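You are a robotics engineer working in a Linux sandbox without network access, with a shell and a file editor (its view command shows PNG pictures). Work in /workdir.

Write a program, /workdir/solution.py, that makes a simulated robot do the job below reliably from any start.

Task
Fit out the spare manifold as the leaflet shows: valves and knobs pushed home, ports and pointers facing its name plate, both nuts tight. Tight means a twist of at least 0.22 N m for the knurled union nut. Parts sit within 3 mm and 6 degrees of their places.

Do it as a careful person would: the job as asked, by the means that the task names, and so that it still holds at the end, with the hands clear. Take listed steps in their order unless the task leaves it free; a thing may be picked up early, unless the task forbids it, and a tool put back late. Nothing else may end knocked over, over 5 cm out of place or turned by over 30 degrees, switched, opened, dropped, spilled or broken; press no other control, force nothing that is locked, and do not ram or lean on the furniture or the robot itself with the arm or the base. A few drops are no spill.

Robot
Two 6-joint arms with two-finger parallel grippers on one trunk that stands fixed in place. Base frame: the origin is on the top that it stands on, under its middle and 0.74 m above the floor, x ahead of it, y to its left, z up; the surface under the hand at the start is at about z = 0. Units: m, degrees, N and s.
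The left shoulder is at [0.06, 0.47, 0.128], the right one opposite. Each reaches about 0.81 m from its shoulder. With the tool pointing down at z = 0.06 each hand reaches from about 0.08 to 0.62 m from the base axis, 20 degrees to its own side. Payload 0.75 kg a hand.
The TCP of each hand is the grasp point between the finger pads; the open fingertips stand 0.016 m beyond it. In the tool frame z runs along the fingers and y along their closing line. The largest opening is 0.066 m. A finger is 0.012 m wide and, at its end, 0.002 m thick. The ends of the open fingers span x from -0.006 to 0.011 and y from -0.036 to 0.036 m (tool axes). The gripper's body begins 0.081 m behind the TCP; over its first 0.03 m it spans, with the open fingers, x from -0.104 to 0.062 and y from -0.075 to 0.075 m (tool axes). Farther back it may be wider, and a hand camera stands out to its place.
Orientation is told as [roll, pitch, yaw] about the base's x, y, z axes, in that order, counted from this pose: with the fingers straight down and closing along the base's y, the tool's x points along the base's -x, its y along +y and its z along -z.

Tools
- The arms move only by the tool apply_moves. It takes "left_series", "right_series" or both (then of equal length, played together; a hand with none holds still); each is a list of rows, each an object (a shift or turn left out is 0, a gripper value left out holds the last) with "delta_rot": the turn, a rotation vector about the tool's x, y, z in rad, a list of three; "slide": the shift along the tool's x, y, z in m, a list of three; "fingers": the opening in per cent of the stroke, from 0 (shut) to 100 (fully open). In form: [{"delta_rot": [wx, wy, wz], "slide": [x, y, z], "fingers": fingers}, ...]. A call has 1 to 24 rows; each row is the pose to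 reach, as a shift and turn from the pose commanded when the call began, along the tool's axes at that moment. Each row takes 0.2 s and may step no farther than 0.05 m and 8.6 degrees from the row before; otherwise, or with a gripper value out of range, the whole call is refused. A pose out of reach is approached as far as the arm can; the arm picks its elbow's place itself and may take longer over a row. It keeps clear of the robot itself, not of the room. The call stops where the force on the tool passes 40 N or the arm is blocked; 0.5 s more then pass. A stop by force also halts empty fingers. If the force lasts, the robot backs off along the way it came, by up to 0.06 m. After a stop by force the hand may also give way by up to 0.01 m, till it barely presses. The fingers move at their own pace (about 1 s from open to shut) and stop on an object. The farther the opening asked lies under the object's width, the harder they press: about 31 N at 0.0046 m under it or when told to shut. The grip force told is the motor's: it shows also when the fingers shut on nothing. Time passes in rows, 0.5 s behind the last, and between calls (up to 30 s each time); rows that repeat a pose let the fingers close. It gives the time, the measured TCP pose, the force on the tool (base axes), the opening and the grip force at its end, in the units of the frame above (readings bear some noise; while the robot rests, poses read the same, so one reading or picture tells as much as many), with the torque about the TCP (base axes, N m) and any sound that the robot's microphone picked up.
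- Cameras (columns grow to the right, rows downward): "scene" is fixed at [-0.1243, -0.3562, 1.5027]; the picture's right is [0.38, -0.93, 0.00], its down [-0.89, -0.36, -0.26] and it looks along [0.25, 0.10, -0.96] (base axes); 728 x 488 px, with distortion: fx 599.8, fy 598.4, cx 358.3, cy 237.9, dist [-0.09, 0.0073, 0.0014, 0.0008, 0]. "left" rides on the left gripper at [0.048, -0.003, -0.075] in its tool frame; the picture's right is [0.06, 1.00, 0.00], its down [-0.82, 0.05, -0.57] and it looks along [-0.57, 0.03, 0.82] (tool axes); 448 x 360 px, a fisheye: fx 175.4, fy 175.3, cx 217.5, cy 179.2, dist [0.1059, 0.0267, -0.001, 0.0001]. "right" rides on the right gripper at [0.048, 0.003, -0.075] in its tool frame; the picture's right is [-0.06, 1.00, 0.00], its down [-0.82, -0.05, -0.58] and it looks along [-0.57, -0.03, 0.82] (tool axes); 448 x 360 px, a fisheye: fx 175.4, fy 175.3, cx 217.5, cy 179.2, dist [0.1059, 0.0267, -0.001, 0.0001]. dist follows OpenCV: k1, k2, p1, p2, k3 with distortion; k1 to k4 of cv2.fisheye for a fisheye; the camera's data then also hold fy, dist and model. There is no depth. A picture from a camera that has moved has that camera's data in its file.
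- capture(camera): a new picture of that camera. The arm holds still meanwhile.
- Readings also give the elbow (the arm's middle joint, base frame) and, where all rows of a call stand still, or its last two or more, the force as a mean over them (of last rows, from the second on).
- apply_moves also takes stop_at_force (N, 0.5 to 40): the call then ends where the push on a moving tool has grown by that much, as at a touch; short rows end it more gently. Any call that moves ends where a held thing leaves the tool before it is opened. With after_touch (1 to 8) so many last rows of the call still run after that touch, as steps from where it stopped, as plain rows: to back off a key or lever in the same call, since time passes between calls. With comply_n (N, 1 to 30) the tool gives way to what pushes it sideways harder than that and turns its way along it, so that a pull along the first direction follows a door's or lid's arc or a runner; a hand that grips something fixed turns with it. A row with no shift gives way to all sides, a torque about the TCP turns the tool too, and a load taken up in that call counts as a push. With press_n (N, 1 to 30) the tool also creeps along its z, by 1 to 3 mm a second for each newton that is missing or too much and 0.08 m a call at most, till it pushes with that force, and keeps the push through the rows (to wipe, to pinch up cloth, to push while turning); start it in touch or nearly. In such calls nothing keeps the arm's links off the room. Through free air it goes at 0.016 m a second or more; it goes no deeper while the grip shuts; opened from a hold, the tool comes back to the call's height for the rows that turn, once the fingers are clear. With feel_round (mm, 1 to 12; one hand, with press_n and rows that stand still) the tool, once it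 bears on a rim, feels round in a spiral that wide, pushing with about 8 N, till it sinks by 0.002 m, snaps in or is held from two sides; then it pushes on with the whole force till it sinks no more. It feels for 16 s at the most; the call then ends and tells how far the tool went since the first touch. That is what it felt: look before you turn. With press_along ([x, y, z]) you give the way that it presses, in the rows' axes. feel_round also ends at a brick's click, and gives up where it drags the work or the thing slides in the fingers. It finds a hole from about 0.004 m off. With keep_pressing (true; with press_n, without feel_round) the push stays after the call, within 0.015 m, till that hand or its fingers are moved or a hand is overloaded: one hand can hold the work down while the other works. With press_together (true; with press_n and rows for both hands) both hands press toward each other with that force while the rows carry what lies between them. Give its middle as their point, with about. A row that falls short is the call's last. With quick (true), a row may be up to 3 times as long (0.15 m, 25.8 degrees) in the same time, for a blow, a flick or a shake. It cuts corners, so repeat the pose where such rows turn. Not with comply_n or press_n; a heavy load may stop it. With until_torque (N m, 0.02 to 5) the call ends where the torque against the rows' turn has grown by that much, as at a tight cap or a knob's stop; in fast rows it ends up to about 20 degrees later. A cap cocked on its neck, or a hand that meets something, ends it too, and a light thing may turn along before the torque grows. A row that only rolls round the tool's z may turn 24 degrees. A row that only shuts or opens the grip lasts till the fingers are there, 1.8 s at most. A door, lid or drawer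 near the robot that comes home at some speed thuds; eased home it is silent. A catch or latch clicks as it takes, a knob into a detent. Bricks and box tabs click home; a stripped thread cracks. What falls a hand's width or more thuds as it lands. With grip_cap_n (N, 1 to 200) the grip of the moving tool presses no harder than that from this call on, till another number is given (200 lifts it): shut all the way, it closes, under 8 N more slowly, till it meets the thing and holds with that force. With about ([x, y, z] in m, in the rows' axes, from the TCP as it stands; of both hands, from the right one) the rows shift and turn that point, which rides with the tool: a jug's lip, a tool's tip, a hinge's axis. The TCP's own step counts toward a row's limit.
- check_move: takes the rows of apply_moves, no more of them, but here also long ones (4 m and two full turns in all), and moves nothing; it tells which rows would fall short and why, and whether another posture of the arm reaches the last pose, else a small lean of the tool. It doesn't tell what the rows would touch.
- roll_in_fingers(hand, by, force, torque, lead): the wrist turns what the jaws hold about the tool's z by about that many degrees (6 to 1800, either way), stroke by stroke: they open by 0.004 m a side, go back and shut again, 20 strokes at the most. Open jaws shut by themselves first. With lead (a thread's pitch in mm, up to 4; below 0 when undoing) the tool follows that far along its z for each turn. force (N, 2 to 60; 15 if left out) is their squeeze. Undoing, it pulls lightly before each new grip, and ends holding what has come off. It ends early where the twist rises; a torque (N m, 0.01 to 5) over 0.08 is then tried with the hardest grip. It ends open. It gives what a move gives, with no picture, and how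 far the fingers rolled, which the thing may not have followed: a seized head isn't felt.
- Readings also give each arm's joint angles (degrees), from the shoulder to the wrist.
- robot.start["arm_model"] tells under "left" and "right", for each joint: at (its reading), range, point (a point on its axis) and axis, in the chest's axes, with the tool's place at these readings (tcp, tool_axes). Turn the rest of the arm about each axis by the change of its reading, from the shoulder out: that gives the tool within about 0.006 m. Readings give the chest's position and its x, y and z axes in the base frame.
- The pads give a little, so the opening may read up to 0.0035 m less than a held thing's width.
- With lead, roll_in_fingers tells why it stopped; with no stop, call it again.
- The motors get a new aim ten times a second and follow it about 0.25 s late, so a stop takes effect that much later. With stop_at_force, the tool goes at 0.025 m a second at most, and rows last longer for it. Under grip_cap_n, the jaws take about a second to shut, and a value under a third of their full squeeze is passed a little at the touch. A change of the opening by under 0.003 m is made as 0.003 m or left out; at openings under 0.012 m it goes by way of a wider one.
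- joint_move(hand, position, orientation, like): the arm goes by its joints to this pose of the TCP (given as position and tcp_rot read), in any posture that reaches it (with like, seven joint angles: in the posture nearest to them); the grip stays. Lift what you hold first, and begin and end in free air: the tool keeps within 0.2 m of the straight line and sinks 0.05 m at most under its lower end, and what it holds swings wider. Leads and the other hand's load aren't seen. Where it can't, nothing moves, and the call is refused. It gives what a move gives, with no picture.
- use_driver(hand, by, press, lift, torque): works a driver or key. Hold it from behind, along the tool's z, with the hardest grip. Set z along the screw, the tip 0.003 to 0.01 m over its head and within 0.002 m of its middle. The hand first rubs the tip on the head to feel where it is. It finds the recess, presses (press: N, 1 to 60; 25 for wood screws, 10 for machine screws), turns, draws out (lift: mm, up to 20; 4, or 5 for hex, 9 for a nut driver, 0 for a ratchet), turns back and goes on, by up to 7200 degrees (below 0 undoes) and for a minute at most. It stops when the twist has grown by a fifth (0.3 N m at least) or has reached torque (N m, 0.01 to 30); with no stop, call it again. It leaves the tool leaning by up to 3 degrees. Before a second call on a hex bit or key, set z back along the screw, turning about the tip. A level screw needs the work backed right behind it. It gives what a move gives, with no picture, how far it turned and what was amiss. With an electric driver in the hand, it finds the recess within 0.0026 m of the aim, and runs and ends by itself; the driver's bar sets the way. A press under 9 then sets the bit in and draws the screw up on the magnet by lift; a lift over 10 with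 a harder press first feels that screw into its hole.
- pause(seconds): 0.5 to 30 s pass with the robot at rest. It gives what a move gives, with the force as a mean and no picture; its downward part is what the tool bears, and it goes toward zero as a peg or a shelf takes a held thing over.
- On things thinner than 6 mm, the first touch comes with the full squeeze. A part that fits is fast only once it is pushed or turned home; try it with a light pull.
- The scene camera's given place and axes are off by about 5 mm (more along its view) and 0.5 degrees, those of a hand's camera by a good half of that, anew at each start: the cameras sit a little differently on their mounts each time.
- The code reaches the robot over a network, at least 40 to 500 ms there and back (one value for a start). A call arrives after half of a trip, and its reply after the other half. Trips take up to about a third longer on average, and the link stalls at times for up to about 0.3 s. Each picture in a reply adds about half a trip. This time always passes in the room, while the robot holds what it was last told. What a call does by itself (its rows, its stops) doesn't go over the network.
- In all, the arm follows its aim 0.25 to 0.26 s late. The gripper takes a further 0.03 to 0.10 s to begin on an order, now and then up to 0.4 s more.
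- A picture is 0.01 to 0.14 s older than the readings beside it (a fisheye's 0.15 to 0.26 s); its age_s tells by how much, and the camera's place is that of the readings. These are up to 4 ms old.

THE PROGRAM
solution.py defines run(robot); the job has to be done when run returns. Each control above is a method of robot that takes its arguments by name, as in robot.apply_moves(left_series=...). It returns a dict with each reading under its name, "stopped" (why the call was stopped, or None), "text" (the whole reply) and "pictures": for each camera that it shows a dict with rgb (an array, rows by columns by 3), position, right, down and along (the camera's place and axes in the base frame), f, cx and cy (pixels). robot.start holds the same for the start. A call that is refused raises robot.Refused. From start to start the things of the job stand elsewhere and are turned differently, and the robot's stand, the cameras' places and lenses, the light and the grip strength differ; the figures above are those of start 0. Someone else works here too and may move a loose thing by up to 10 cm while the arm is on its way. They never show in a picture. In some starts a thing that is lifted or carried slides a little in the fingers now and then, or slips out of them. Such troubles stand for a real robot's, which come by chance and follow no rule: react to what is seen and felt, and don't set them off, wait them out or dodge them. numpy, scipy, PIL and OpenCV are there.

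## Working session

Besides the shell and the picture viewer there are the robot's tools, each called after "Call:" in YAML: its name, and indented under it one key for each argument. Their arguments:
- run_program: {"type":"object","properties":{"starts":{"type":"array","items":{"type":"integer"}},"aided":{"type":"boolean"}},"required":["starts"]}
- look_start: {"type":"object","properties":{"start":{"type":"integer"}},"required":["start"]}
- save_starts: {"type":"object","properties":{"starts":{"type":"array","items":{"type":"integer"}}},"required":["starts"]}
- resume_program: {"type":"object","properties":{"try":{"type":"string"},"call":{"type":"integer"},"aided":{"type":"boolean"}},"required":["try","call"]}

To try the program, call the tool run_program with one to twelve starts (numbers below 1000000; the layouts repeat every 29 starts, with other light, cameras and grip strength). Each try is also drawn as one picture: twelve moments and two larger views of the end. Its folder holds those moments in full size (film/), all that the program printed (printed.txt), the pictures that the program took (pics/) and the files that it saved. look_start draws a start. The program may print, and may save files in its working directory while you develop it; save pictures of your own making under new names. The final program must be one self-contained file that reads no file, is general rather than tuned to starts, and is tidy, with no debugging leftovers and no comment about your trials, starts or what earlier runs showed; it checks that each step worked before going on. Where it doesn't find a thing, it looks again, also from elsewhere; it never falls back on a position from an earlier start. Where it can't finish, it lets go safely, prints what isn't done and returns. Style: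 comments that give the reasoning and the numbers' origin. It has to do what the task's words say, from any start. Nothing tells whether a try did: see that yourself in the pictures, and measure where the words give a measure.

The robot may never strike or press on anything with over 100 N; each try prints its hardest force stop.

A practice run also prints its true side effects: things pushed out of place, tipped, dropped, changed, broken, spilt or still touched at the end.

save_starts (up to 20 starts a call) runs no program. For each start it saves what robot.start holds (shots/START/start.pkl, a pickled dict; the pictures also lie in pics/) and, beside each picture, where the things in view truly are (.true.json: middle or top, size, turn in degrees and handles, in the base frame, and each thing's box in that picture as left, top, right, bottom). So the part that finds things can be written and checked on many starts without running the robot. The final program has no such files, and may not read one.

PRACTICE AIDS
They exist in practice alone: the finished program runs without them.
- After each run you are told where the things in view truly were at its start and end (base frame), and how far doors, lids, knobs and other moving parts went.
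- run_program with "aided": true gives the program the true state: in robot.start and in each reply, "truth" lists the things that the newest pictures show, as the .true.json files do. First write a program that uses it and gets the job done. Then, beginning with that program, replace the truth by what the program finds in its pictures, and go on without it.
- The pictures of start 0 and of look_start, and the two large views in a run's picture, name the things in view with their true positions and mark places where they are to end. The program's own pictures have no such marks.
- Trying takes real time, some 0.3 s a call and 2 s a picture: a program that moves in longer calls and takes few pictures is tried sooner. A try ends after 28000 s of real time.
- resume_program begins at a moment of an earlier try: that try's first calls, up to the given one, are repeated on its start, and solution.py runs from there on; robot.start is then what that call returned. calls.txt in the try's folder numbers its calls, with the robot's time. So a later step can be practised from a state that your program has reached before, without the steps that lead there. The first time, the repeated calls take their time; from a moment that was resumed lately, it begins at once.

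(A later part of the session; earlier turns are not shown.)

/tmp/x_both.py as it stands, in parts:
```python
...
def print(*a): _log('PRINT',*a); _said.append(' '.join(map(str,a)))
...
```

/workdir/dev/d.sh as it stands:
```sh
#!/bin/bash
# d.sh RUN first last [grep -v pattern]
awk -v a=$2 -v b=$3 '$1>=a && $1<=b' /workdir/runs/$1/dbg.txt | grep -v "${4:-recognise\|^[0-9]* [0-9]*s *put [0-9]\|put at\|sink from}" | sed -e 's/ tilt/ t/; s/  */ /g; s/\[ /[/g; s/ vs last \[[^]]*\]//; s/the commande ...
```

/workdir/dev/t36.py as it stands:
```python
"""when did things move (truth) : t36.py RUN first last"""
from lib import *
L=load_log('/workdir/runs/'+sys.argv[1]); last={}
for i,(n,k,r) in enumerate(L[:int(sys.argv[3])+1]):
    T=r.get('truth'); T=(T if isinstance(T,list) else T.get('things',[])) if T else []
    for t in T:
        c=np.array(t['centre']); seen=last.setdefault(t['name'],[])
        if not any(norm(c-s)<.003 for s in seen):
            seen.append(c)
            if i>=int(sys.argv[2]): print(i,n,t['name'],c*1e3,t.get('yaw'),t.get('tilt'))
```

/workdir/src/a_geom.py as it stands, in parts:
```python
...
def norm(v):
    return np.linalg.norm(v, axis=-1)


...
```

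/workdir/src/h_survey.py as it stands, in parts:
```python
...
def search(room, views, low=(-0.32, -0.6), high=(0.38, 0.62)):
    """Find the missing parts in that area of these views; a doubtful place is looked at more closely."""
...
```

```bash
cd /workdir; cat > dev/t51.py <<'E'
import glob,re,collections
import numpy as np
rows=[]
for f in sorted(glob.glob('/workdir/runs/0[23]*/dbg.txt')):
    cur=None
    for l in open(f):
        m=re.search(r'take (\w+) (\w+)\[.*band \[(.*?)\] lean (\d+).*toolz \[(.*?)\]',l)
        if m: cur=[(m[2],tuple(float(x) for x in m[3].split()),int(m[4])),0,f.split('/')[3],l.split()[0]]; rows.append(cur); continue
        m=re.search(r'held w([\d.]+) vs plan \[(.*?)\].* s([\d.]+)\(e.*tt(\d+)',l)
        if m and cur:
            v=[float(x) for x in m[2].split()]
            cur[1]=max(cur[1],abs(v[4]) if float(m[3])>.1 else 99)
c=collections.defaultdict(list)
for r in rows: c[r[0]].append(r[1])
for k in sorted(c): v=np.array(c[k]); print(k,len(v),'>5:',(v>5).sum(),'>10:',(v>10).sum(),np.sort(v)[::-1][:5])
E
python dev/t51.py
```

```text
('knob', (0.0, 0.0, -12.0), 90) 11 >5: 0 >10: 0 [0.7 0.7 0.6 0.5 0.4]
('knob', (0.0, 0.0, -12.0), 105) 27 >5: 0 >10: 0 [1.3 1.3 1.2 1.2 1.2]
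('knob', (0.0, 0.0, -12.0), 120) 8 >5: 1 >10: 0 [5.7 3.1 2.6 1.4 0.5]
('knob', (0.0, 0.0, -12.0), 135) 2 >5: 0 >10: 0 [3.7 3.3]
('knob', (0.0, 0.0, -12.0), 150) 1 >5: 0 >10: 0 [1.3]
('knob', (0.0, 0.0, 7.0), 0) 8 >5: 0 >10: 0 [4.3 4.  2.8 2.1 2.1]
('knob', (0.0, 0.0, 7.0), 15) 1 >5: 0 >10: 0 [1.6]
('knob', (0.0, 0.0, 7.0), 30) 1 >5: 0 >10: 0 [1.4]
('knob', (0.0, 0.0, 7.0), 60) 28 >5: 0 >10: 0 [2.7 1.8 1.6 1.6 1.5]
('knob', (0.0, 0.0, 7.0), 75) 142 >5: 7 >10: 0 [9.  8.8 7.6 7.3 6.3]
('knob', (0.0, 0.0, 7.0), 90) 105 >5: 0 >10: 0 [3.6 2.7 2.  1.8 1.7]
('knob', (0.0, 0.0, 7.0), 105) 18 >5: 0 >10: 0 [3.7 3.4 1.6 1.5 1.4]
('knob', (0.0, 0.0, 7.0), 150) 2 >5: 0 >10: 0 [0.9 0.8]
('nipple', (0.0, 0.0, 25.0), 0) 51 >5: 3 >10: 3 [40.7 30.4 28.3  3.   2.8]
('nipple', (0.0, 0.0, 25.0), 15) 16 >5: 0 >10: 0 [2.6 2.3 1.8 1.3 1.3]
('nipple', (0.0, 0.0, 25.0), 30) 13 >5: 0 >10: 0 [1.1 1.1 0.8 0.8 0.6]
('nipple', (0.0, 0.0, 25.0), 45) 2 >5: 0 >10: 0 [0 0]
('nipple', (0.0, 0.0, 25.0), 90) 5 >5: 0 >10: 0 [2.2 1.7 0.9 0.6 0.1]
('nipple', (0.0, 0.0, 25.0), 105) 2 >5: 0 >10: 0 [3.5 1.5]
('nut', (0.0, 0.0, 10.0), 150) 2 >5: 0 >10: 0 [0.5 0. ]
('nut', (0.0, 0.0, 15.0), 0) 86 >5: 9 >10: 5 [45.1 19.  14.8 14.  11.1]
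('nut', (0.0, 0.0, 15.0), 15) 25 >5: 6 >10: 0 [6.8 6.8 6.3 6.1 5.6]
('nut', (0.0, 0.0, 15.0), 30) 6 >5: 0 >10: 0 [1.3 1.  0.7 0.6 0.6]
('nut', (0.0, 0.0, 15.0), 45) 17 >5: 1 >10: 1 [12.1  2.1  0.8  0.8  0.7]
('nut', (0.0, 0.0, 15.0), 60) 1 >5: 0 >10: 0 [3.7]
('nut', (0.0, 0.0, 17.0), 0) 1 >5: 1 >10: 0 [6.1]
('nut', (0.0, 0.0, 17.0), 45) 1 >5: 0 >10: 0 [1.7]
('plug', (0.0, 0.0, 25.0), 0) 20 >5: 4 >10: 2 [14.  11.8  9.3  7.   4.9]
('plug', (0.0, 0.0, 25.0), 15) 10 >5: 1 >10: 0 [8.  1.3 1.1 0.9 0.6]
('plug', (0.0, 0.0, 25.0), 30) 11 >5: 0 >10: 0 [2.2 2.  1.6 1.5 1.4]
('plug', (0.0, 0.0, 25.0), 45) 22 >5: 0 >10: 0 [2.1 1.7 1.6 1.6 1.3]
('plug', (0.0, 0.0, 25.0), 75) 3 >5: 1 >10: 0 [6.4 1.3 0.3]
('ring', (0.0, 0.0, 0.0), 0) 98 >5: 1 >10: 0 [8.6 3.  2.8 2.7 2.6]
('ring', (0.0, 0.0, 0.0), 15) 26 >5: 2 >10: 0 [5.7 5.3 4.2 4.  2.7]
('ring', (0.0, 0.0, 0.0), 30) 7 >5: 0 >10: 0 [2.4 1.1 0.9 0.7 0.5]
('ring', (0.0, 0.0, 0.0), 45) 7 >5: 1 >10: 1 [12.2  2.8  2.4  2.2  1.9]
('valve', (0.0, 0.0, 7.0), 45) 17 >5: 3 >10: 3 [99.  28.8 13.5  0.9  0.9]
('valve', (0.0, 0.0, 7.0), 60) 6 >5: 0 >10: 0 [1.4 0.7 0.6 0.6 0.3]
('valve', (0.0, 0.0, 7.0), 75) 1 >5: 0 >10: 0 [0.8]
('valve', (0.0, 0.0, 14.0), 0) 6 >5: 0 >10: 0 [1.  0.8 0.8 0.8 0.4]
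('valve', (0.0, 0.0, 14.0), 15) 3 >5: 0 >10: 0 [2.1 1.9 1.8]
('valve', (0.0, 0.0, 14.0), 30) 2 >5: 0 >10: 0 [0.1 0.1]
('valve', (0.0, 0.0, 14.0), 45) 5 >5: 0 >10: 0 [1.7 1.7 0.5 0.3 0.2]
('valve', (0.0, 0.0, 14.0), 60) 104 >5: 4 >10: 2 [23.1 13.1  8.5  5.7  4.3]
('valve', (0.0, 0.0, 14.0), 75) 106 >5: 9 >10: 5 [99.  48.3 24.9 22.1 10.8]
('valve', (0.0, 0.0, 14.0), 90) 24 >5: 0 >10: 0 [3.3 2.7 2.4 2.  1.9]
('valve', (0.0, 0.0, 14.0), 120) 2 >5: 0 >10: 0 [0.7 0.2]
('valve', (0.0, 0.0, 70.0), 0) 4 >5: 2 >10: 1 [13.5  7.5  0.7  0.1]
('valve', (39.2, 0.0, 57.9), 45) 3 >5: 0 >10: 0 [0.3 0.2 0.1]
('valve', (39.2, 0.0, 57.9), 60) 5 >5: 1 >10: 0 [6.1 3.7 0.5 0.4 0.4]
('valve', (39.2, 0.0, 57.9), 75) 5 >5: 0 >10: 0 [4.1 0.9 0.6 0.3 0.1]
('valve', (39.2, 0.0, 57.9), 90) 4 >5: 0 >10: 0 [0.7 0.4 0.3 0.2]
('valve', (39.2, 0.0, 57.9), 105) 1 >5: 0 >10: 0 [1.7]
```

```bash
cd /workdir; grep -n "nut" runs/035_start165/dbg.txt | head -5 | cut -c1-200; W=200 dev/d.sh 035_start165 255 470 'put [0-9]\|sink from\|anchor\|closed in' | head -70
```

```text
6:61 86s    nut[-165.7  230.9   13.2] tilt1 hd0 s1.27(e0.77) err[-0.7 -0.1  0.2] tt0 ty-64
7:61 86s    nut[-194.4   91.5   13. ] tilt179 hd179 s1.20(e0.63) err[-0.4 -0.5  0. ] tt0 ty75
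73:176 297s == bring left union nut
74:178 306s  recognise nut[-165.7  230.6   13.8] tilt1 hd-0 s1.69(e0.84) err[-0.7 -0.4  0.8] tt0 ty-64
75:178 306s  take right nut[-165.5  231.1   12.7] tilt1 hd-0 s1.27(e0.77) err[-0.5  0.1 -0.3] tt0 ty-64 band [ 0.  0. 15.] lean 0 cost 0.0 toolz [ 0.  0. -1.]
260 tighten 0.49 [0.2 0.1 -0.2 -0.1 0.2 4.1]
265 examine left union nut z80.9 xy [-0.1 0. ] nut[0.2 162. 93.4] t1 hd-180 s1.38(e0.75) err[0.2 0. 1.4] tt0 ty-92 2
265 == bring right union nut
267 recognise nut[-193.5 92. 12.2] t177 hd179 s1.18(e0.58) err[0.5 -0. -0.8] tt0 ty75
267 take right nut[-192.9 92.3 13.4] t177 hd179 s1.20(e0.63) err[1.1 0.3 0.4] tt0 ty75 band [0. 0. 10.] lean 150 cost 1.5 toolz [-0.4 -0.1 -0.9]
271 last look nut[-195.4 92.3 11.3] t177 hd179 s0.79(e0.60) err[-1.4 0.3 -1.7] tt0 ty75
276 held w38.7 vs plan [-0.3 0.3 -0.2 0.8 0.5 0.3] nut[-194.9 92.3 59.5] t178 hd179 s0.83(e0.58) err[-0.9 0.3 -2.5] tt0 ty75
276 STAGE
280 held w38.7 vs plan [-0.3 0.3 -0.2 0.8 0.5 0.3] nut[140.8 -101.1 33. ] t90 hd166 s0.57(e0.31) err[0.8 0.9 0. ] tt87 ty163
283 sunk [-0.4 0.4 1.2] F [1.4 -0.5 7. ] w38.7
285 == bring right union nut
287 recognise nut[138.1 -101.2 20.9] t91 hd166 s1.09(e0.53) err[1.1 -0.2 0.9] tt90 ty165
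287 take right nut[137.9 -100.8 20.1] t91 hd166 s1.20(e0.63) err[0.9 0.2 0.1] tt90 ty165 band [0. 0. 15.] lean 60 cost 0.3 toolz [-0.1 -0.5 -0.9]
289 last look nut[138.4 -101.5 21.2] t90 hd166 s1.45(e0.67) err[1.4 -0.5 1.2] tt90 ty165
294 held w38.4 vs plan [-1.1 0.1 -0.1 -0. -1.9 -0.1] nut[138.3 -101. 68.5] t89 hd163 s1.85(e0.80) err[0.3 -0. 0.5] tt90 ty165
297 held w38.4 vs plan [-1.1 0.1 -0.1 -0. -1.9 -0.1] nut[-2. -162.3 160.1] t0 hd165 s1.65(e0.71) err[-0. 0.7 1.1] tt179 ty-101
301 held w38.4 vs plan [-1.1 0.1 -0.1 -0. -1.9 -0.1] nut[0.3 -163.3 150.6] t0 hd165 s1.64(e0.71) err[-0.7 -0.3 0.6] tt179 ty-101
309 sunk [-0.3 0.3 13.6] F [2.6 -9.2 35.6] w38.4
312 held w38.4 vs plan [-1.1 0.1 -0.1 -0. -1.9 -0.1] nut[-0.3 -162.4 160.1] t0 hd165 s1.68(e0.73) err[-1.3 -0.4 0.1] tt179 ty-101
315 held w38.4 vs plan [-1.1 0.1 -0.1 -0. -1.9 -0.1] nut[-0.3 -162.8 150.8] t0 hd165 s1.54(e0.67) err[-1.3 0.2 0.8] tt179 ty-101
323 sunk [-0.7 -0.2 12.8] F [0.8 -7.9 35.9] w38.4
326 held w38.4 vs plan [-1.8 -0.1 -0.1 -0.5 -3.7 0.6] nut[-0. -161.4 160.5] t2 hd165 s1.82(e0.79) err[-1. 0.6 0.5] tt179 ty-101
328 held w38.4 vs plan [-1.8 -0.1 -0.1 -0.5 -3.7 0.6] nut[0.4 -162.9 150.7] t0 hd165 s1.54(e0.66) err[-0.6 1.1 0.7] tt178 ty-100
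336 sunk [-0.8 -0.1 13.5] F [1.6 -8.6 35.6] w38.4
342 held w38.4 vs plan [-1.8 -0.1 -0.1 -0.5 -3.7 0.6] nut[-1.4 -163. 159.2] t0 hd-45 s1.95(e0.85) err[-0.4 -1. 0.2] tt179 ty49
345 held w38.4 vs plan [-1.8 -0.1 -0.1 -0.5 -3.7 0.6] nut[-0.5 -161.7 151.7] t0 hd-45 s1.82(e0.79) err[-0.5 -1.7 0.7] tt179 ty50
353 sunk [-0.7 -0.4 13.1] F [-5.5 8.4 34.3] w38.4
356 held w38.4 vs plan [-1.8 -0.1 -0.1 -0.5 -3.7 0.6] nut[-0.7 -161.6 160.2] t0 hd-45 s1.97(e0.86) err[0.3 -1.6 0.2] tt179 ty49
358 held w38.4 vs plan [-1.8 -0.1 -0.1 -0.5 -3.7 0.6] nut[-0.5 -162.5 151.1] t0 hd-45 s1.80(e0.78) err[-0.5 -1.5 0.1] tt179 ty49
366 sunk [-0.9 -0.6 12.8] F [-4.4 7.5 34.8] w38.4
369 held w38.4 vs plan [-1.8 -0.1 -0.1 -0.5 -3.7 0.6] nut[-0.6 -162.2 159.9] t0 hd-45 s1.95(e0.85) err[0.4 -1.2 0.9] tt179 ty49
372 held w38.4 vs plan [-1.8 -0.1 -0.1 -0.5 -3.7 0.6] nut[-0.4 -161.4 151.3] t0 hd-45 s1.87(e0.81) err[0.6 -1.4 0.3] tt179 ty49
380 sunk [-0.7 -0.5 12.7] F [-7.5 5.4 35.6] w38.4
383 held w38.4 vs plan [-1.8 -0.1 -0.1 -0.5 -3.7 0.6] nut[-1.2 -162.4 160. ] t0 hd-45 s1.92(e0.83) err[-0.2 -1.4 1. ] tt179 ty49
386 held w38.4 vs plan [-1.8 -0.1 -0.1 -0.5 -3.7 0.6] nut[-0.3 -161.7 151.9] t0 hd-45 s1.78(e0.77) err[-0.3 -1.7 -0.1] tt179 ty49
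394 sunk [-1.1 -0.9 12.8] F [-9.9 4.5 36.8] w38.4
397 held w38.4 vs plan [-1.8 -0.1 -0.1 -0.5 -3.7 0.6] nut[-1.3 -161.7 159.3] t0 hd-45 s1.92(e0.83) err[-0.3 -1.7 0.3] tt178 ty50
399 held w38.4 vs plan [-1.8 -0.1 -0.1 -0.5 -3.7 0.6] nut[-0.6 -162.2 151.3] t0 hd-45 s1.77(e0.77) err[0.4 -1.2 0.3] tt179 ty50
402 sunk [0.7 -1.6 46.9] F [-2.5 4.2 29.1] w38.4
403 PRINT right union nut: the nut did not go down into its place
403 == put aside
404 held w38.4 vs plan [-1.8 -0.1 -0.1 -0.5 -3.7 0.6] nut[-2.2 -158.1 158.9] t0 hd-45 s1.92(e0.83) err[-0.2 -1.1 -0.1] tt179 ty49
404 STAGE
407 held w38.4 vs plan [-1.8 -0.1 -0.1 -0.5 -3.7 0.6] nut[176.3 -146.1 25.6] t0 hd-11 s1.85(e0.81) err[1.3 -1.1 0.6] tt179 ty83
410 sunk [0.8 0.3 1.2] F [0.2 0.6 7.4] w38.4
412 == bring right union nut
414 recognise nut[178.6 -144.4 14.3] t1 hd-11 s1.23(e0.63) err[0.6 -0.4 1.3] tt180 ty83
416 recognise nut[178.6 -144.6 14. ] t1 hd-11 s1.05(e0.58) err[0.6 -0.6 1. ] tt180 ty83
416 take right nut[178.2 -144.4 12.9] t1 hd-11 s1.20(e0.63) err[0.2 -0.4 -0.1] tt180 ty83 band [0. 0. 15.] lean 0 cost 0.0 toolz [0. 0. -1.]
419 last look nut[178.8 -144.9 13.9] t1 hd-11 s0.95(e0.51) err[0.8 -0.9 0.9] tt180 ty83
424 held w38.7 vs plan [-2.4 -0.1 -1.1 0.4 5.8 0.2] nut[177.7 -145.1 63. ] t6 hd-11 s1.00(e0.57) err[0.7 -0.1 2. ] tt180 ty83
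427 held w38.7 vs plan [-2.4 -0.1 -1.1 0.4 5.8 0.2] nut[-1.2 -161.1 161.2] t0 hd-45 s0.88(e0.49) err[0.8 -0.1 2.2] tt174 ty49
429 held w38.7 vs plan [-2.4 -0.1 -1.1 0.4 5.8 0.2] nut[-0.4 -162.7 151. ] t0 hd-45 s0.88(e0.49) err[0.6 0.3 2. ] tt174 ty49
437 STOPPED stopped in row 4 (right hand): the force on the tool passed its limit at 44 N (the readings are from after the stop); 
437 sunk [1.7 0.3 10.3] F [-3.1 -3.2 -4.4] w39.0
441 held w39.0 vs plan [-2.4 -0.1 -1.1 0.4 5.8 0.2] nut[-0.3 -162. 161.1] t0 hd-45 s0.70(e0.33) err[0.7 1. -2.9] tt178 ty48
445 held w39.0 vs plan [-1.1 0. -5.8 -0.5 7.9 0.2] nut[-1.5 -162.7 156. ] t2 hd-45 s1.11(e0.53) err[-0.5 0.3 1. ] tt178 ty48
453 sunk [2.7 1.9 9.4] F [-4.6 -1.9 26.2] w39.0
456 held w38.7 vs plan [-0. -0.1 -10.1 -1. 5.6 0.2] nut[-0.5 -162.6 164.8] t3 hd-45 s1.11(e0.51) err[-0.5 -0.6 1.8] tt178 ty46
458 held w38.7 vs plan [-0. -0.1 -10.1 -1. 5.6 0.2] nut[-0.4 -162.5 151.6] t0 hd-45 s1.10(e0.51) err[-0.4 0.5 1.6] tt176 ty46
466 sunk [2.8 1.7 9. ] F [-2.5 -0.3 25.3] w38.4
469 held w38.4 vs plan [1.2 -0. -16.3 -0.1 5.5 0.2] nut[-1.4 -164. 165.8] t1 hd-30 s1.10(e0.52) err[-0.4 -0. 1.8] tt178 ty58
```

```bash
cd /workdir; W=200 dev/d.sh 035_start168 205 420 'put [0-9]\|sink from\|anchor\|closed in' | head -70; python dev/t36.py 035_start168 205 420
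```

```text
206 sunk [-0.1 0.3 0.2] F [-0.4 1.4 6. ] w12.3
211 examine blanking plug z93.7 xy [0. 0.5] plug[-0.3 -161.6 113.7] t1 hd180 s1.32(e0.65) err[-0.3 -0.6 -0.3] tt0 ty-135 2
211 == bring left union nut
214 recognise nut[-132.6 417.7 13.4] t1 hd-0 s1.47(e0.77) err[0.4 0.7 0.4] tt0 ty-174
214 take left nut[-132.9 417.7 12.7] t1 hd-0 s1.18(e0.75) err[0.1 0.7 -0.3] tt0 ty-174 band [0. 0. 15.] lean 15 cost 0.1 toolz [-0.1 0.2 -1. ]
216 last look nut[-132.6 417.8 11.4] t1 hd0 s1.06(e0.55) err[0.4 0.8 -1.6] tt0 ty-174
221 held w38.8 vs plan [-2.6 0.1 0.7 0.2 -5.6 -0.1] nut[-131.7 417. 60.2] t6 hd-0 s1.45(e0.80) err[1.3 -1. -2.8] tt0 ty-174
224 held w38.8 vs plan [-2.6 0.1 0.7 0.2 -5.6 -0.1] nut[1.4 163.3 161.3] t0 hd45 s1.01(e0.60) err[1.4 0.3 -1.7] tt6 ty-129
227 held w38.8 vs plan [-2.6 0.1 0.7 0.2 -5.6 -0.1] nut[0.3 162.6 151.4] t0 hd45 s1.05(e0.62) err[1.3 -0.4 -2.6] tt6 ty-129
235 sunk [0.1 1.1 1.9] F [3.6 -3.4 9.7] w38.8
243 examine hose nipple z93.8 xy [-2.6 0.6] nipple[-1.7 162.8 113.8] t3 hd179 s1.16(e0.56) err[-0.7 -0.2 -0.2] tt0 ty-168 3
243 PRINT left union nut: the hose nipple does not sit right
245 recognise nut[0. 162.1 12.5] t0 hd45 s0.00(e0.00) err[0. 0.1 -85.5] tt0 ty-130
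247 recognise nut[0. 162.1 12.5] t0 hd45 s0.00(e0.00) err[0. 0.1 -85.5] tt0 ty-130
247 LOSE nut[0. 162.1 101.4] t0 hd45 s1.18(e0.75) err[0. 0.1 3.4] tt0 ty-130
247 search done; missing ['nut'] cpu 78
247 PRINT hose nipple: a nut was not where it had been seen
247 == search again
289 recognise nut[136.2 117.2 18.4] t89 hd105 s0.18(e0.30) err[0.2 -3.8 5.4] tt0 ty9
289 recognise nut[135.2 117.2 18.3] t89 hd95 s0.20(e0.33) err[-0.8 -3.8 5.3] tt0 ty9
289 search done; missing ['nut'] cpu 82
289 == search again
322 recognise nut[136. 119.6 17.3] t89 hd104 s0.24(e0.39) err[-0. -1.4 4.3] tt0 ty9
322 recognise nut[134.9 124.1 19.7] t89 hd-141 s0.27(e0.32) err[-1.1 3.1 6.7] tt0 ty9
322 recognise nut[138.5 102.2 27. ] t90 hd-76 s0.17(e0.31) err[2.5 -18.8 14. ] tt0 ty9
322 recognise nut[139.3 90.5 19. ] t88 hd97 s0.04(e0.16) err[3.3 -30.5 6. ] tt0 ty9
322 search done; missing ['nut'] cpu 86
322 == search again
367 recognise nut[127.6 115.1 19.9] t89 hd91 s0.15(e0.18) err[-8.4 -5.9 6.9] tt0 ty9
367 recognise nut[138.3 128.1 17.9] t90 hd89 s0.24(e0.28) err[2.3 7.1 4.9] tt0 ty9
367 recognise nut[144.4 152.2 17.2] t84 hd92 s0.08(e0.14) err[8.4 31.2 4.2] tt0 ty9
367 recognise nut[105.4 118.8 21.1] t92 hd8 s0.05(e0.18) err[-30.6 -2.2 8.1] tt0 ty9
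367 recognise nut[128.1 150.1 19.2] t88 hd85 s0.09(e0.15) err[-7.9 29.1 6.2] tt0 ty9
367 search done; missing ['nut'] cpu 91
367 == bring hose nipple
369 recognise nipple[-1.2 160.6 115. ] t4 hd179 s0.80(e0.52) err[-0.2 -2.4 1. ] tt0 ty-168
371 recognise nipple[2.7 163.4 114. ] t10 hd179 s0.50(e0.50) err[3.7 0.4 0. ] tt0 ty-168
371 LOSE nipple[-1.7 162.8 113.8] t3 hd179 s1.06(e0.50) err[-0.7 -0.2 -0.2] tt0 ty-168
371 search done; missing ['nut', 'nipple'] cpu 93
371 PRINT hose nipple: a nipple was not where it had been seen
371 == bring right union nut
374 recognise nut[136. 121.6 14. ] t1 hd0 s1.47(e0.82) err[-0. 0.6 1. ] tt0 ty9
374 take right nut[136.4 121.6 12.8] t1 hd0 s1.28(e0.67) err[0.4 0.6 -0.2] tt0 ty9 band [0. 0. 15.] lean 30 cost 0.2 toolz [0.3 0.4 -0.9]
376 last look nut[135.9 121.2 13.3] t2 hd0 s1.85(e0.84) err[-0.1 0.2 0.3] tt0 ty9
380 STOPPED stopped in row 6 (right hand): the held thing left the tool; 
381 PRINT right union nut: a nut slipped out of the fingers
390 recognise nut[137.2 123.4 12.9] t1 hd0 s1.63(e0.82) err[0.2 0.4 -0.1] tt0 ty2
390 recognise nut[138.2 137.6 21.1] t92 hd-100 s0.10(e0.19) err[1.2 14.6 8.1] tt0 ty2
390 recognise nut[130.8 124.8 18.7] t89 hd-178 s0.29(e0.39) err[-6.2 1.8 5.7] tt0 ty2
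390 recognise nut[135.2 103.2 15.1] t97 hd84 s0.00(e0.21) err[-1.8 -19.8 2.1] tt0 ty2
390 recognise nut[136.3 129.9 20.6] t90 hd-163 s0.20(e0.24) err[-0.7 6.9 7.6] tt0 ty2
390 recognise nut[138.9 124.3 19.6] t90 hd-4 s0.14(e0.23) err[1.9 1.3 6.6] tt0 ty2
390 recognise nut[132.8 124.3 19.6] t91 hd77 s0.21(e0.26) err[-4.2 1.3 6.6] tt0 ty2
390 recognise nipple[223.6 288.7 11.7] t132 hd-128 s0.52(e0.45) err[224.6 125.7 -102.3] tt0 ty-168
390 recognise nipple[-18.5 193. 19.2] t31 hd76 s0.65(e0.32) err[-17.5 30. -94.8] tt0 ty-168
390 recognise nipple[187.7 282.3 25.6] t75 hd-61 s0.65(e0.44) err[188.7 119.3 -88.4] tt0 ty-168
390 recognise nipple[229.5 85.9 10.3] t100 hd95 s0.41(e0.19) err[230.5 -77.1 -103.7] tt0 ty-168
390 recognise nipple[238.1 89.5 17.9] t101 hd164 s0.44(e0.20) err[239.1 -73.5 -96.1] tt0 ty-168
390 recognise nipple[229.5 68.4 10.1] t101 hd179 s0.40(e0.18) err[230.5 -94.6 -103.9] tt0 ty-168
390 recognise nipple[235.7 120.8 20.7] t101 hd-29 s0.45(e0.21) err[236.7 -42.2 -93.3] tt0 ty-168
390 recognise nipple[237.4 179.5 19.3] t100 hd13 s0.48(e0.22) err[238.4 16.5 -94.7] tt0 ty-168
390 recognise nipple[221.6 24. 10.9] t101 hd-80 s0.30(e0.14) err[222.6 -139. -103.1] tt0 ty-168
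390 recognise nipple[242.4 192.2 22.4] t100 hd-118 s0.48(e0.22) err[243.4 29.2 -91.6] tt0 ty-168
396 recognise nipple[-0.5 212.8 12.4] t88 hd161 s0.47(e0.25) err[184.5 -63.2 1.4] tt101 ty-174
400 recognise nipple[193.5 299.5 6.7] t90 hd-91 s0.57(e0.30) err[378.5 23.5 -4.3] tt101 ty-174
404 recognise nipple[230. 296.4 10.2] t98 hd-42 s0.48(e0.24) err[415. 20.4 -0.8] tt101 ty-174
408 recognise nipple[236.6 184.7 18.7] t96 hd18 s0.39(e0.19) err[421.6 -91.3 7.7] tt101 ty-174
408 search done; missing ['nut', 'nipple'] cpu 116
408 == bring right union nut
410 recognise nut[137. 123.8 13.7] t0 hd-0 s1.44(e0.78) err[-0. 0.8 0.7] tt0 ty2
206 apply_moves blanking plug [ 280. -231.  114.] -135.0 1
220 apply_moves knurled union nut [147. 348.  63.] -174.0 0
222 apply_moves knurled union nut [191. 280. 210.] -174.0 0
223 apply_moves knurled union nut [280.  93. 163.] -129.0 6
225 apply_moves knurled union nut [279.  93. 154.] -129.0 6
229 apply_moves knurled union nut [280.  94. 144.] -129.0 6
230 apply_moves knurled union nut [279.  92. 136.] -129.0 6
231 apply_moves knurled union nut [279.  93. 130.] -129.0 6
232 apply_moves knurled union nut [278.  94. 122.] -129.0 6
233 apply_moves knurled union nut [279.  93. 115.] -129.0 6
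234 apply_moves knurled union nut [279.  93. 109.] -129.0 6
235 apply_moves knurled union nut [278.  93. 104.] -129.0 4
236 apply_moves knurled union nut [280.  92.  98.] -130.0 0
391 apply_moves hose nipple [170. 125.  25.] -100.0 42
391 apply_moves knurled union nut [209.  95.  13.] -55.0 180
392 apply_moves hose nipple [106. 203.  11.] -44.0 101
394 apply_moves hose nipple [ 95. 206.  11.] -174.0 101
416 apply_moves knurled union nut [417.  54.  13.] 3.0 0
417 apply_moves knurled union nut [418.  54.  61.] 3.0 2
419 apply_moves knurled union nut [ 284. -234.  159.] -12.0 1
```

```bash
cd /workdir; nproc; free -g | head -2; python - <<'E'
import glob,re,cv2,numpy as np
out=[]
for f in sorted(glob.glob('runs/0[23]*/dbg.txt')):
    first=False
    for l in open(f):
        if re.search(r'take \w+ nut',l): first=re.search(r'lean (\d+)',l)[1]
        m=re.search(r'held w([\d.]+) vs plan \[(.*?)\].*nut\[.*tilt(\d+).* s([\d.]+)\(e.*err\[(.*?)\] tt(\d+)',l)
        if m and first:
            out.append((f.split('/')[1],int(l.split()[0]),int(first),int(m[3]),int(m[6]),float(m[4]),m[2],m[5])); first=False
o=[r for r in out if r[0]>'025']
print(len(o)); 
bad=[r for r in o if abs(r[3]-r[4])>=4 and abs(r[3]-r[4])<90]
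for r in bad: print(r)
ims=[]
for r in bad[:12]:
    im=cv2.imread('runs/%s/v/%04d_held.png'%r[:2]); ims.append(cv2.putText(cv2.resize(im,(360,360)),'%s %d'%r[:2],(3,14),0,.5,(0,0,255),1))
while len(ims)%4: ims.append(ims[0]*0)
cv2.imwrite('/tmp/a.png',np.vstack([np.hstack(ims[i:i+4]) for i in range(0,len(ims),4)]))
E
```

```text
2
               total        used        free      shared  buff/cache   available
Mem:               3           0           3           0           0           3Traceback (most recent call last):
  File "<stdin>", line 6, in <module>
TypeError: 'NoneType' object is not subscriptable
```

View /tmp/a.png

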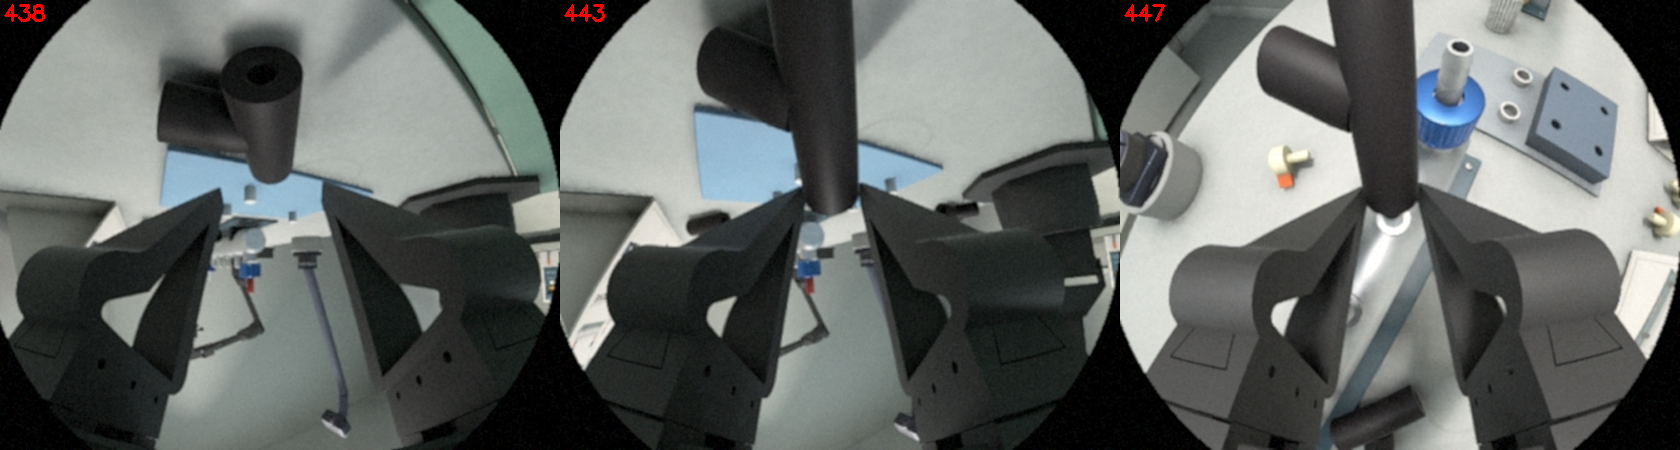

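```bash
cd /workdir; cat > dev/t52.py <<'E'
import glob,re,cv2,numpy as np
out=[]
for f in sorted(glob.glob('runs/0[23]*/dbg.txt')):
    first=False
    for l in open(f):
        if m:=re.search(r'take \w+ nut.*lean (\d+)',l): first=m[1]
        m=re.search(r'held w([\d.]+) vs plan \[(.*?)\].*nut\[.*tilt(\d+).* s([\d.]+)\(e.*err\[(.*?)\] tt(\d+)',l)
        if m and first:
            out.append((f.split('/')[1],int(l.split()[0]),int(first),int(m[3]),int(m[6]),float(m[4]),m[2],m[5])); first=False
o=[r for r in out if r[0]>'025']
print(len(o)); 
bad=[r for r in o if abs(r[3]-r[4])>=4 and abs(r[3]-r[4])<90]
for r in bad: print(r)
ims=[]
for r in bad[:12]:
    im=cv2.imread('runs/%s/v/%04d_held.png'%r[:2])
    if im is not None: ims.append(cv2.putText(cv2.resize(im,(400,400)),'%s %d'%r[:2],(3,14),0,.5,(0,0,255),1))
while len(ims)%4: ims.append(ims[0]*0)
cv2.imwrite('/tmp/a.png',np.vstack([np.hstack(ims[i:i+4]) for i in range(0,len(ims),4)]))
E
python dev/t52.py && ls -la /tmp/a.png
```

```text
106
('025_start39', 193, 15, 17, 8, 1.14, ' 0.5  0.4 -3.3  0.4 -2.2  0.1', '-2.9  2.1 -2.9')
('026_start81', 165, 15, 5, 0, 1.39, '-2.4  0.1 -1.2  0.9 -4.5  0.1', ' 0.8 -0.7 -0.8')
('027_start110', 166, 15, 6, 0, 1.44, '-3.7 -0.  -0.   0.6 -6.3  0.1', ' 0.3 -2.3 -2.5')
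('028_start110', 244, 15, 6, 0, 1.43, '-2.4  0.1  0.3 -0.1 -6.1 -0.1', ' 0.4 -1.7 -2.1')
('030_start126', 256, 15, 22, 16, 1.35, '-2.3  0.3  1.1  0.1 -6.8  0. ', '-0.3  2.  -0.3')
('035_start168', 221, 15, 6, 0, 1.45, '-2.6  0.1  0.7  0.2 -5.6 -0.1', ' 1.3 -1.  -2.8')
-rw-r--r-- 1 agent agent 1013722 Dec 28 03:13 /tmp/a.png
```

View /tmp/a.png

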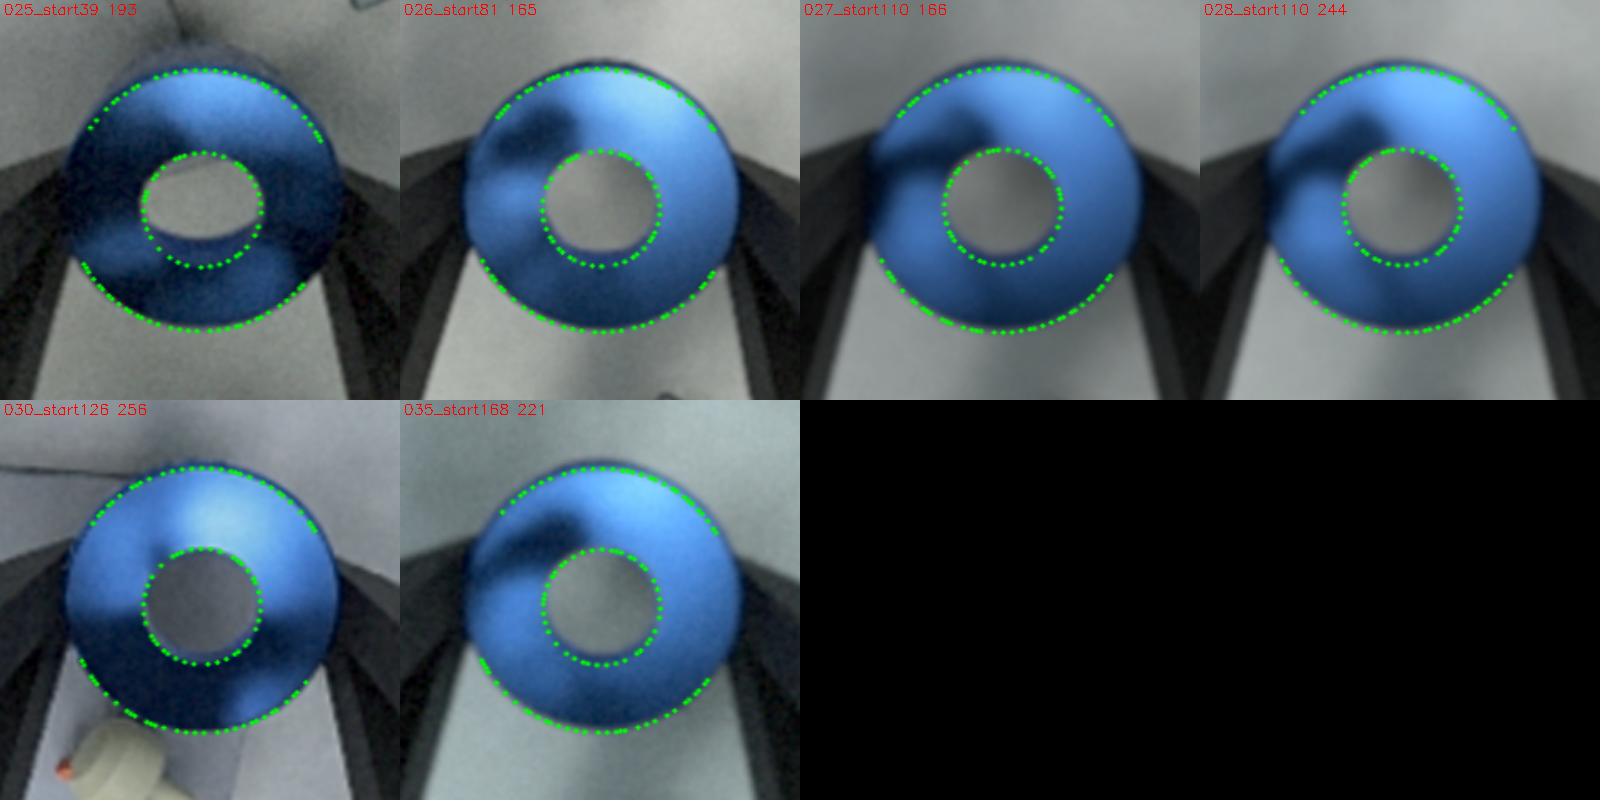

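```bash
cd /workdir; cat > dev/t53.py <<'E'
import glob,re,collections,numpy as np
c=collections.defaultdict(list)
for f in sorted(glob.glob('runs/0[23]*/dbg.txt')):
    if f<'runs/025': continue
    first=False
    for l in open(f):
        if re.search(r'take \w+ \w+\[',l): first=True
        m=re.search(r'held w([\d.]+) vs plan \[(.*?)\].*\] (\w+)\[.*tilt(\d+).* s([\d.]+)\(e([\d.]+).*err\[(.*?)\] tt(\d+)',l)
        if m:
            e=np.array(m[7].split(),float)
            c[m[3],first].append((float(m[5]),float(m[6]),round(float(np.linalg.norm(e)),1),int(m[4]),int(m[8]),f.split('/')[1][:3]+'/'+f.split('/')[1][9:],int(l.split()[0]))); first=False
for k in sorted(c):
    v=sorted(c[k]); print(k,len(v),np.percentile([x[0] for x in v],[1,5,50]).round(2)); 
    if k[0]!='nipple':
        for x in v[:7]: print('    ',x)
print('large errors')
for k in sorted(c):
    for x in c[k]:
        if x[2]>6 and k[0] not in('knob','valve') or 6<abs(x[3]-x[4])<170: print(k,x)
E
python dev/t53.py
```

```text
('knob', False) 422 [0.85 1.02 1.74]
     (0.51, 0.33, 1.6, 1, 2, '029/118', 552)
     (0.64, 0.24, 3.7, 0, 4, '035/168', 752)
     (0.7, 0.26, 3.6, 0, 4, '035/168', 748)
     (0.73, 0.41, 1.8, 0, 1, '029/118', 555)
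     (0.85, 0.3, 6.0, 0, 4, '035/168', 812)
     (0.85, 0.31, 5.8, 0, 4, '035/168', 768)
     (0.86, 0.54, 0.3, 0, 0, '030/126', 818)
('knob', True) 230 [1.53 1.57 1.92]
     (1.12, 0.62, 0.7, 180, 179, '026/57', 777)
     (1.49, 0.52, 2.5, 90, 90, '035/168', 732)
     (1.53, 0.53, 0.7, 89, 90, '035/163', 739)
     (1.53, 0.53, 0.9, 89, 90, '025/42', 555)
     (1.53, 0.53, 0.9, 91, 90, '026/91', 603)
     (1.53, 0.53, 1.7, 90, 90, '030/129', 571)
     (1.53, 0.53, 3.3, 91, 90, '025/42', 60)
('nipple', False) 125 [0.35 0.4  0.84]
('nipple', True) 64 [0.3  0.36 0.84]
('nut', False) 295 [0.64 0.88 1.2 ]
     (0.57, 0.31, 1.2, 90, 87, '035/165', 280)
     (0.58, 0.32, 5.8, 12, 177, '035/165', 916)
     (0.61, 0.54, 29.8, 0, 174, '035/165', 1013)
     (0.64, 0.52, 28.7, 0, 174, '035/165', 1007)
     (0.65, 0.53, 28.7, 0, 174, '035/165', 1005)
     (0.7, 0.33, 3.1, 0, 178, '035/165', 441)
     (0.77, 0.41, 4.1, 0, 166, '035/165', 912)
('nut', True) 106 [0.86 1.01 1.32]
     (0.83, 0.58, 2.7, 178, 0, '035/165', 276)
     (0.85, 0.49, 2.3, 2, 180, '035/165', 509)
     (0.96, 0.56, 3.4, 7, 180, '035/165', 606)
     (1.0, 0.57, 2.1, 6, 180, '035/165', 424)
     (1.0, 0.57, 2.2, 7, 180, '035/165', 777)
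     (1.0, 0.58, 2.4, 6, 180, '035/165', 862)
     (1.03, 0.58, 0.9, 10, 180, '035/165', 934)
('plug', False) 101 [0.78 0.94 1.2 ]
     (0.78, 0.4, 1.5, 3, 7, '029/125', 154)
     (0.78, 0.41, 2.4, 9, 3, '029/125', 148)
     (0.88, 0.42, 0.8, 0, 2, '026/49', 172)
     (0.9, 0.45, 5.5, 10, 1, '029/141', 159)
     (0.91, 0.47, 2.2, 4, 2, '029/125', 144)
     (0.94, 0.46, 1.5, 0, 0, '029/121', 200)
     (0.94, 0.48, 0.7, 3, 1, '029/118', 146)
('plug', True) 51 [1.12 1.19 1.35]
     (1.1, 0.55, 0.6, 1, 0, '029/118', 141)
     (1.15, 0.57, 0.7, 0, 0, '026/47', 274)
     (1.19, 0.6, 1.0, 2, 0, '028/105', 115)
     (1.2, 0.59, 0.9, 0, 1, '029/121', 196)
     (1.21, 0.6, 0.8, 1, 0, '027/105', 158)
     (1.21, 0.6, 0.9, 1, 0, '035/163', 132)
     (1.22, 0.61, 1.4, 2, 0, '027/114', 145)
('ring', False) 200 [1.08 1.18 1.47]
     (1.02, 0.54, 1.9, 0, 2, '025/45', 125)
     (1.08, 0.53, 1.6, 0, 1, '030/126', 183)
     (1.08, 0.67, 8.7, 1, 179, '028/113', 243)
     (1.09, 0.6, 0.7, 0, 0, '026/57', 113)
     (1.12, 0.59, 1.2, 0, 0, '025/39', 103)
     (1.13, 0.53, 1.0, 0, 0, '025/41', 106)
     (1.15, 0.54, 1.1, 0, 1, '034/218', 113)
('ring', True) 100 [1.16 1.3  1.5 ]
     (1.13, 0.59, 1.2, 3, 0, '030/133', 83)
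     (1.16, 0.67, 1.2, 1, 0, '035/168', 64)
     (1.24, 0.68, 1.9, 1, 0, '028/110', 188)
     (1.25, 0.67, 2.0, 1, 1, '025/39', 77)
     (1.3, 0.66, 0.2, 1, 0, '027/110', 68)
     (1.3, 0.71, 1.2, 1, 1, '026/57', 111)
     (1.31, 0.63, 1.0, 1, 1, '030/144', 110)
('valve', False) 380 [0.18 0.54 1.23]
     (0.02, 0.02, 28.7, 0, 73, '030/128', 363)
     (0.03, 0.03, 28.5, 0, 73, '030/128', 359)
     (0.03, 0.04, 32.4, 0, 36, '035/160', 451)
     (0.04, 0.05, 32.4, 1, 36, '035/160', 447)
     (0.22, 0.18, 0.7, 1, 1, '030/133', 509)
     (0.22, 0.21, 1.4, 0, 0, '029/118', 501)
     (0.26, 0.22, 0.9, 0, 1, '030/144', 554)
('valve', True) 175 [0.95 1.16 1.5 ]
     (0.02, 0.02, 32.0, 89, 126, '035/160', 443)
     (0.94, 0.49, 1.0, 88, 88, '035/160', 794)
     (0.96, 0.52, 1.8, 89, 89, '025/39', 358)
     (1.0, 0.57, 8.9, 138, 141, '025/41', 375)
     (1.03, 0.55, 1.7, 89, 89, '030/128', 443)
     (1.07, 0.58, 0.7, 85, 85, '035/165', 1171)
     (1.09, 0.58, 0.5, 89, 90, '029/117', 564)
large errors
('knob', False) (1.25, 0.45, 3.7, 9, 1, '035/168', 736)
('knob', False) (1.12, 0.41, 4.0, 1, 9, '035/168', 739)
('nipple', False) (0.79, 0.36, 8.9, 12, 42, '027/112', 329)
('nipple', False) (0.64, 0.29, 8.5, 0, 30, '027/112', 332)
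('nipple', True) (0.77, 0.36, 11.4, 42, 1, '027/112', 325)
('nut', False) (1.39, 0.73, 4.8, 0, 10, '025/39', 196)
('nut', False) (1.31, 0.69, 5.5, 0, 11, '025/39', 198)
('nut', False) (1.0, 0.45, 2.0, 6, 171, '035/165', 493)
('nut', False) (1.1, 0.51, 2.4, 14, 171, '035/165', 589)
('nut', False) (1.18, 0.51, 1.8, 19, 164, '035/165', 675)
('nut', False) (0.84, 0.43, 4.1, 16, 179, '035/165', 835)
('nut', False) (0.87, 0.45, 3.7, 0, 166, '035/165', 838)
('nut', False) (0.85, 0.44, 3.7, 0, 166, '035/165', 840)
('nut', False) (0.86, 0.43, 2.6, 15, 178, '035/165', 846)
('nut', False) (0.97, 0.54, 2.4, 6, 174, '035/165', 867)
('nut', False) (0.87, 0.45, 4.3, 15, 179, '035/165', 907)
('nut', False) (0.79, 0.42, 4.2, 0, 166, '035/165', 910)
('nut', False) (0.77, 0.41, 4.1, 0, 166, '035/165', 912)
('nut', False) (0.58, 0.32, 5.8, 12, 177, '035/165', 916)
('nut', False) (0.91, 0.49, 3.4, 6, 170, '035/165', 939)
('nut', False) (0.85, 0.37, 5.3, 8, 177, '035/165', 991)
('nut', False) (0.9, 0.39, 5.7, 0, 169, '035/165', 993)
('nut', False) (0.88, 0.57, 28.6, 63, 121, '035/165', 1002)
('nut', False) (0.65, 0.53, 28.7, 0, 174, '035/165', 1005)
('nut', False) (0.64, 0.52, 28.7, 0, 174, '035/165', 1007)
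('nut', False) (0.61, 0.54, 29.8, 0, 174, '035/165', 1013)
('nut', True) (1.14, 0.62, 4.6, 17, 8, '025/39', 193)
('plug', False) (0.9, 0.45, 5.5, 10, 1, '029/141', 159)
('ring', False) (1.08, 0.67, 8.7, 1, 179, '028/113', 243)
('ring', False) (1.5, 0.7, 1.4, 7, 175, '028/113', 265)
('valve', False) (0.85, 0.45, 6.9, 10, 0, '026/57', 438)
('valve', False) (0.36, 0.2, 6.6, 0, 10, '026/57', 442)
('valve', False) (0.03, 0.03, 28.5, 0, 73, '030/128', 359)
('valve', False) (0.02, 0.02, 28.7, 0, 73, '030/128', 363)
('valve', False) (0.04, 0.05, 32.4, 1, 36, '035/160', 447)
('valve', False) (0.03, 0.04, 32.4, 0, 36, '035/160', 451)
('valve', True) (0.02, 0.02, 32.0, 89, 126, '035/160', 443)
```

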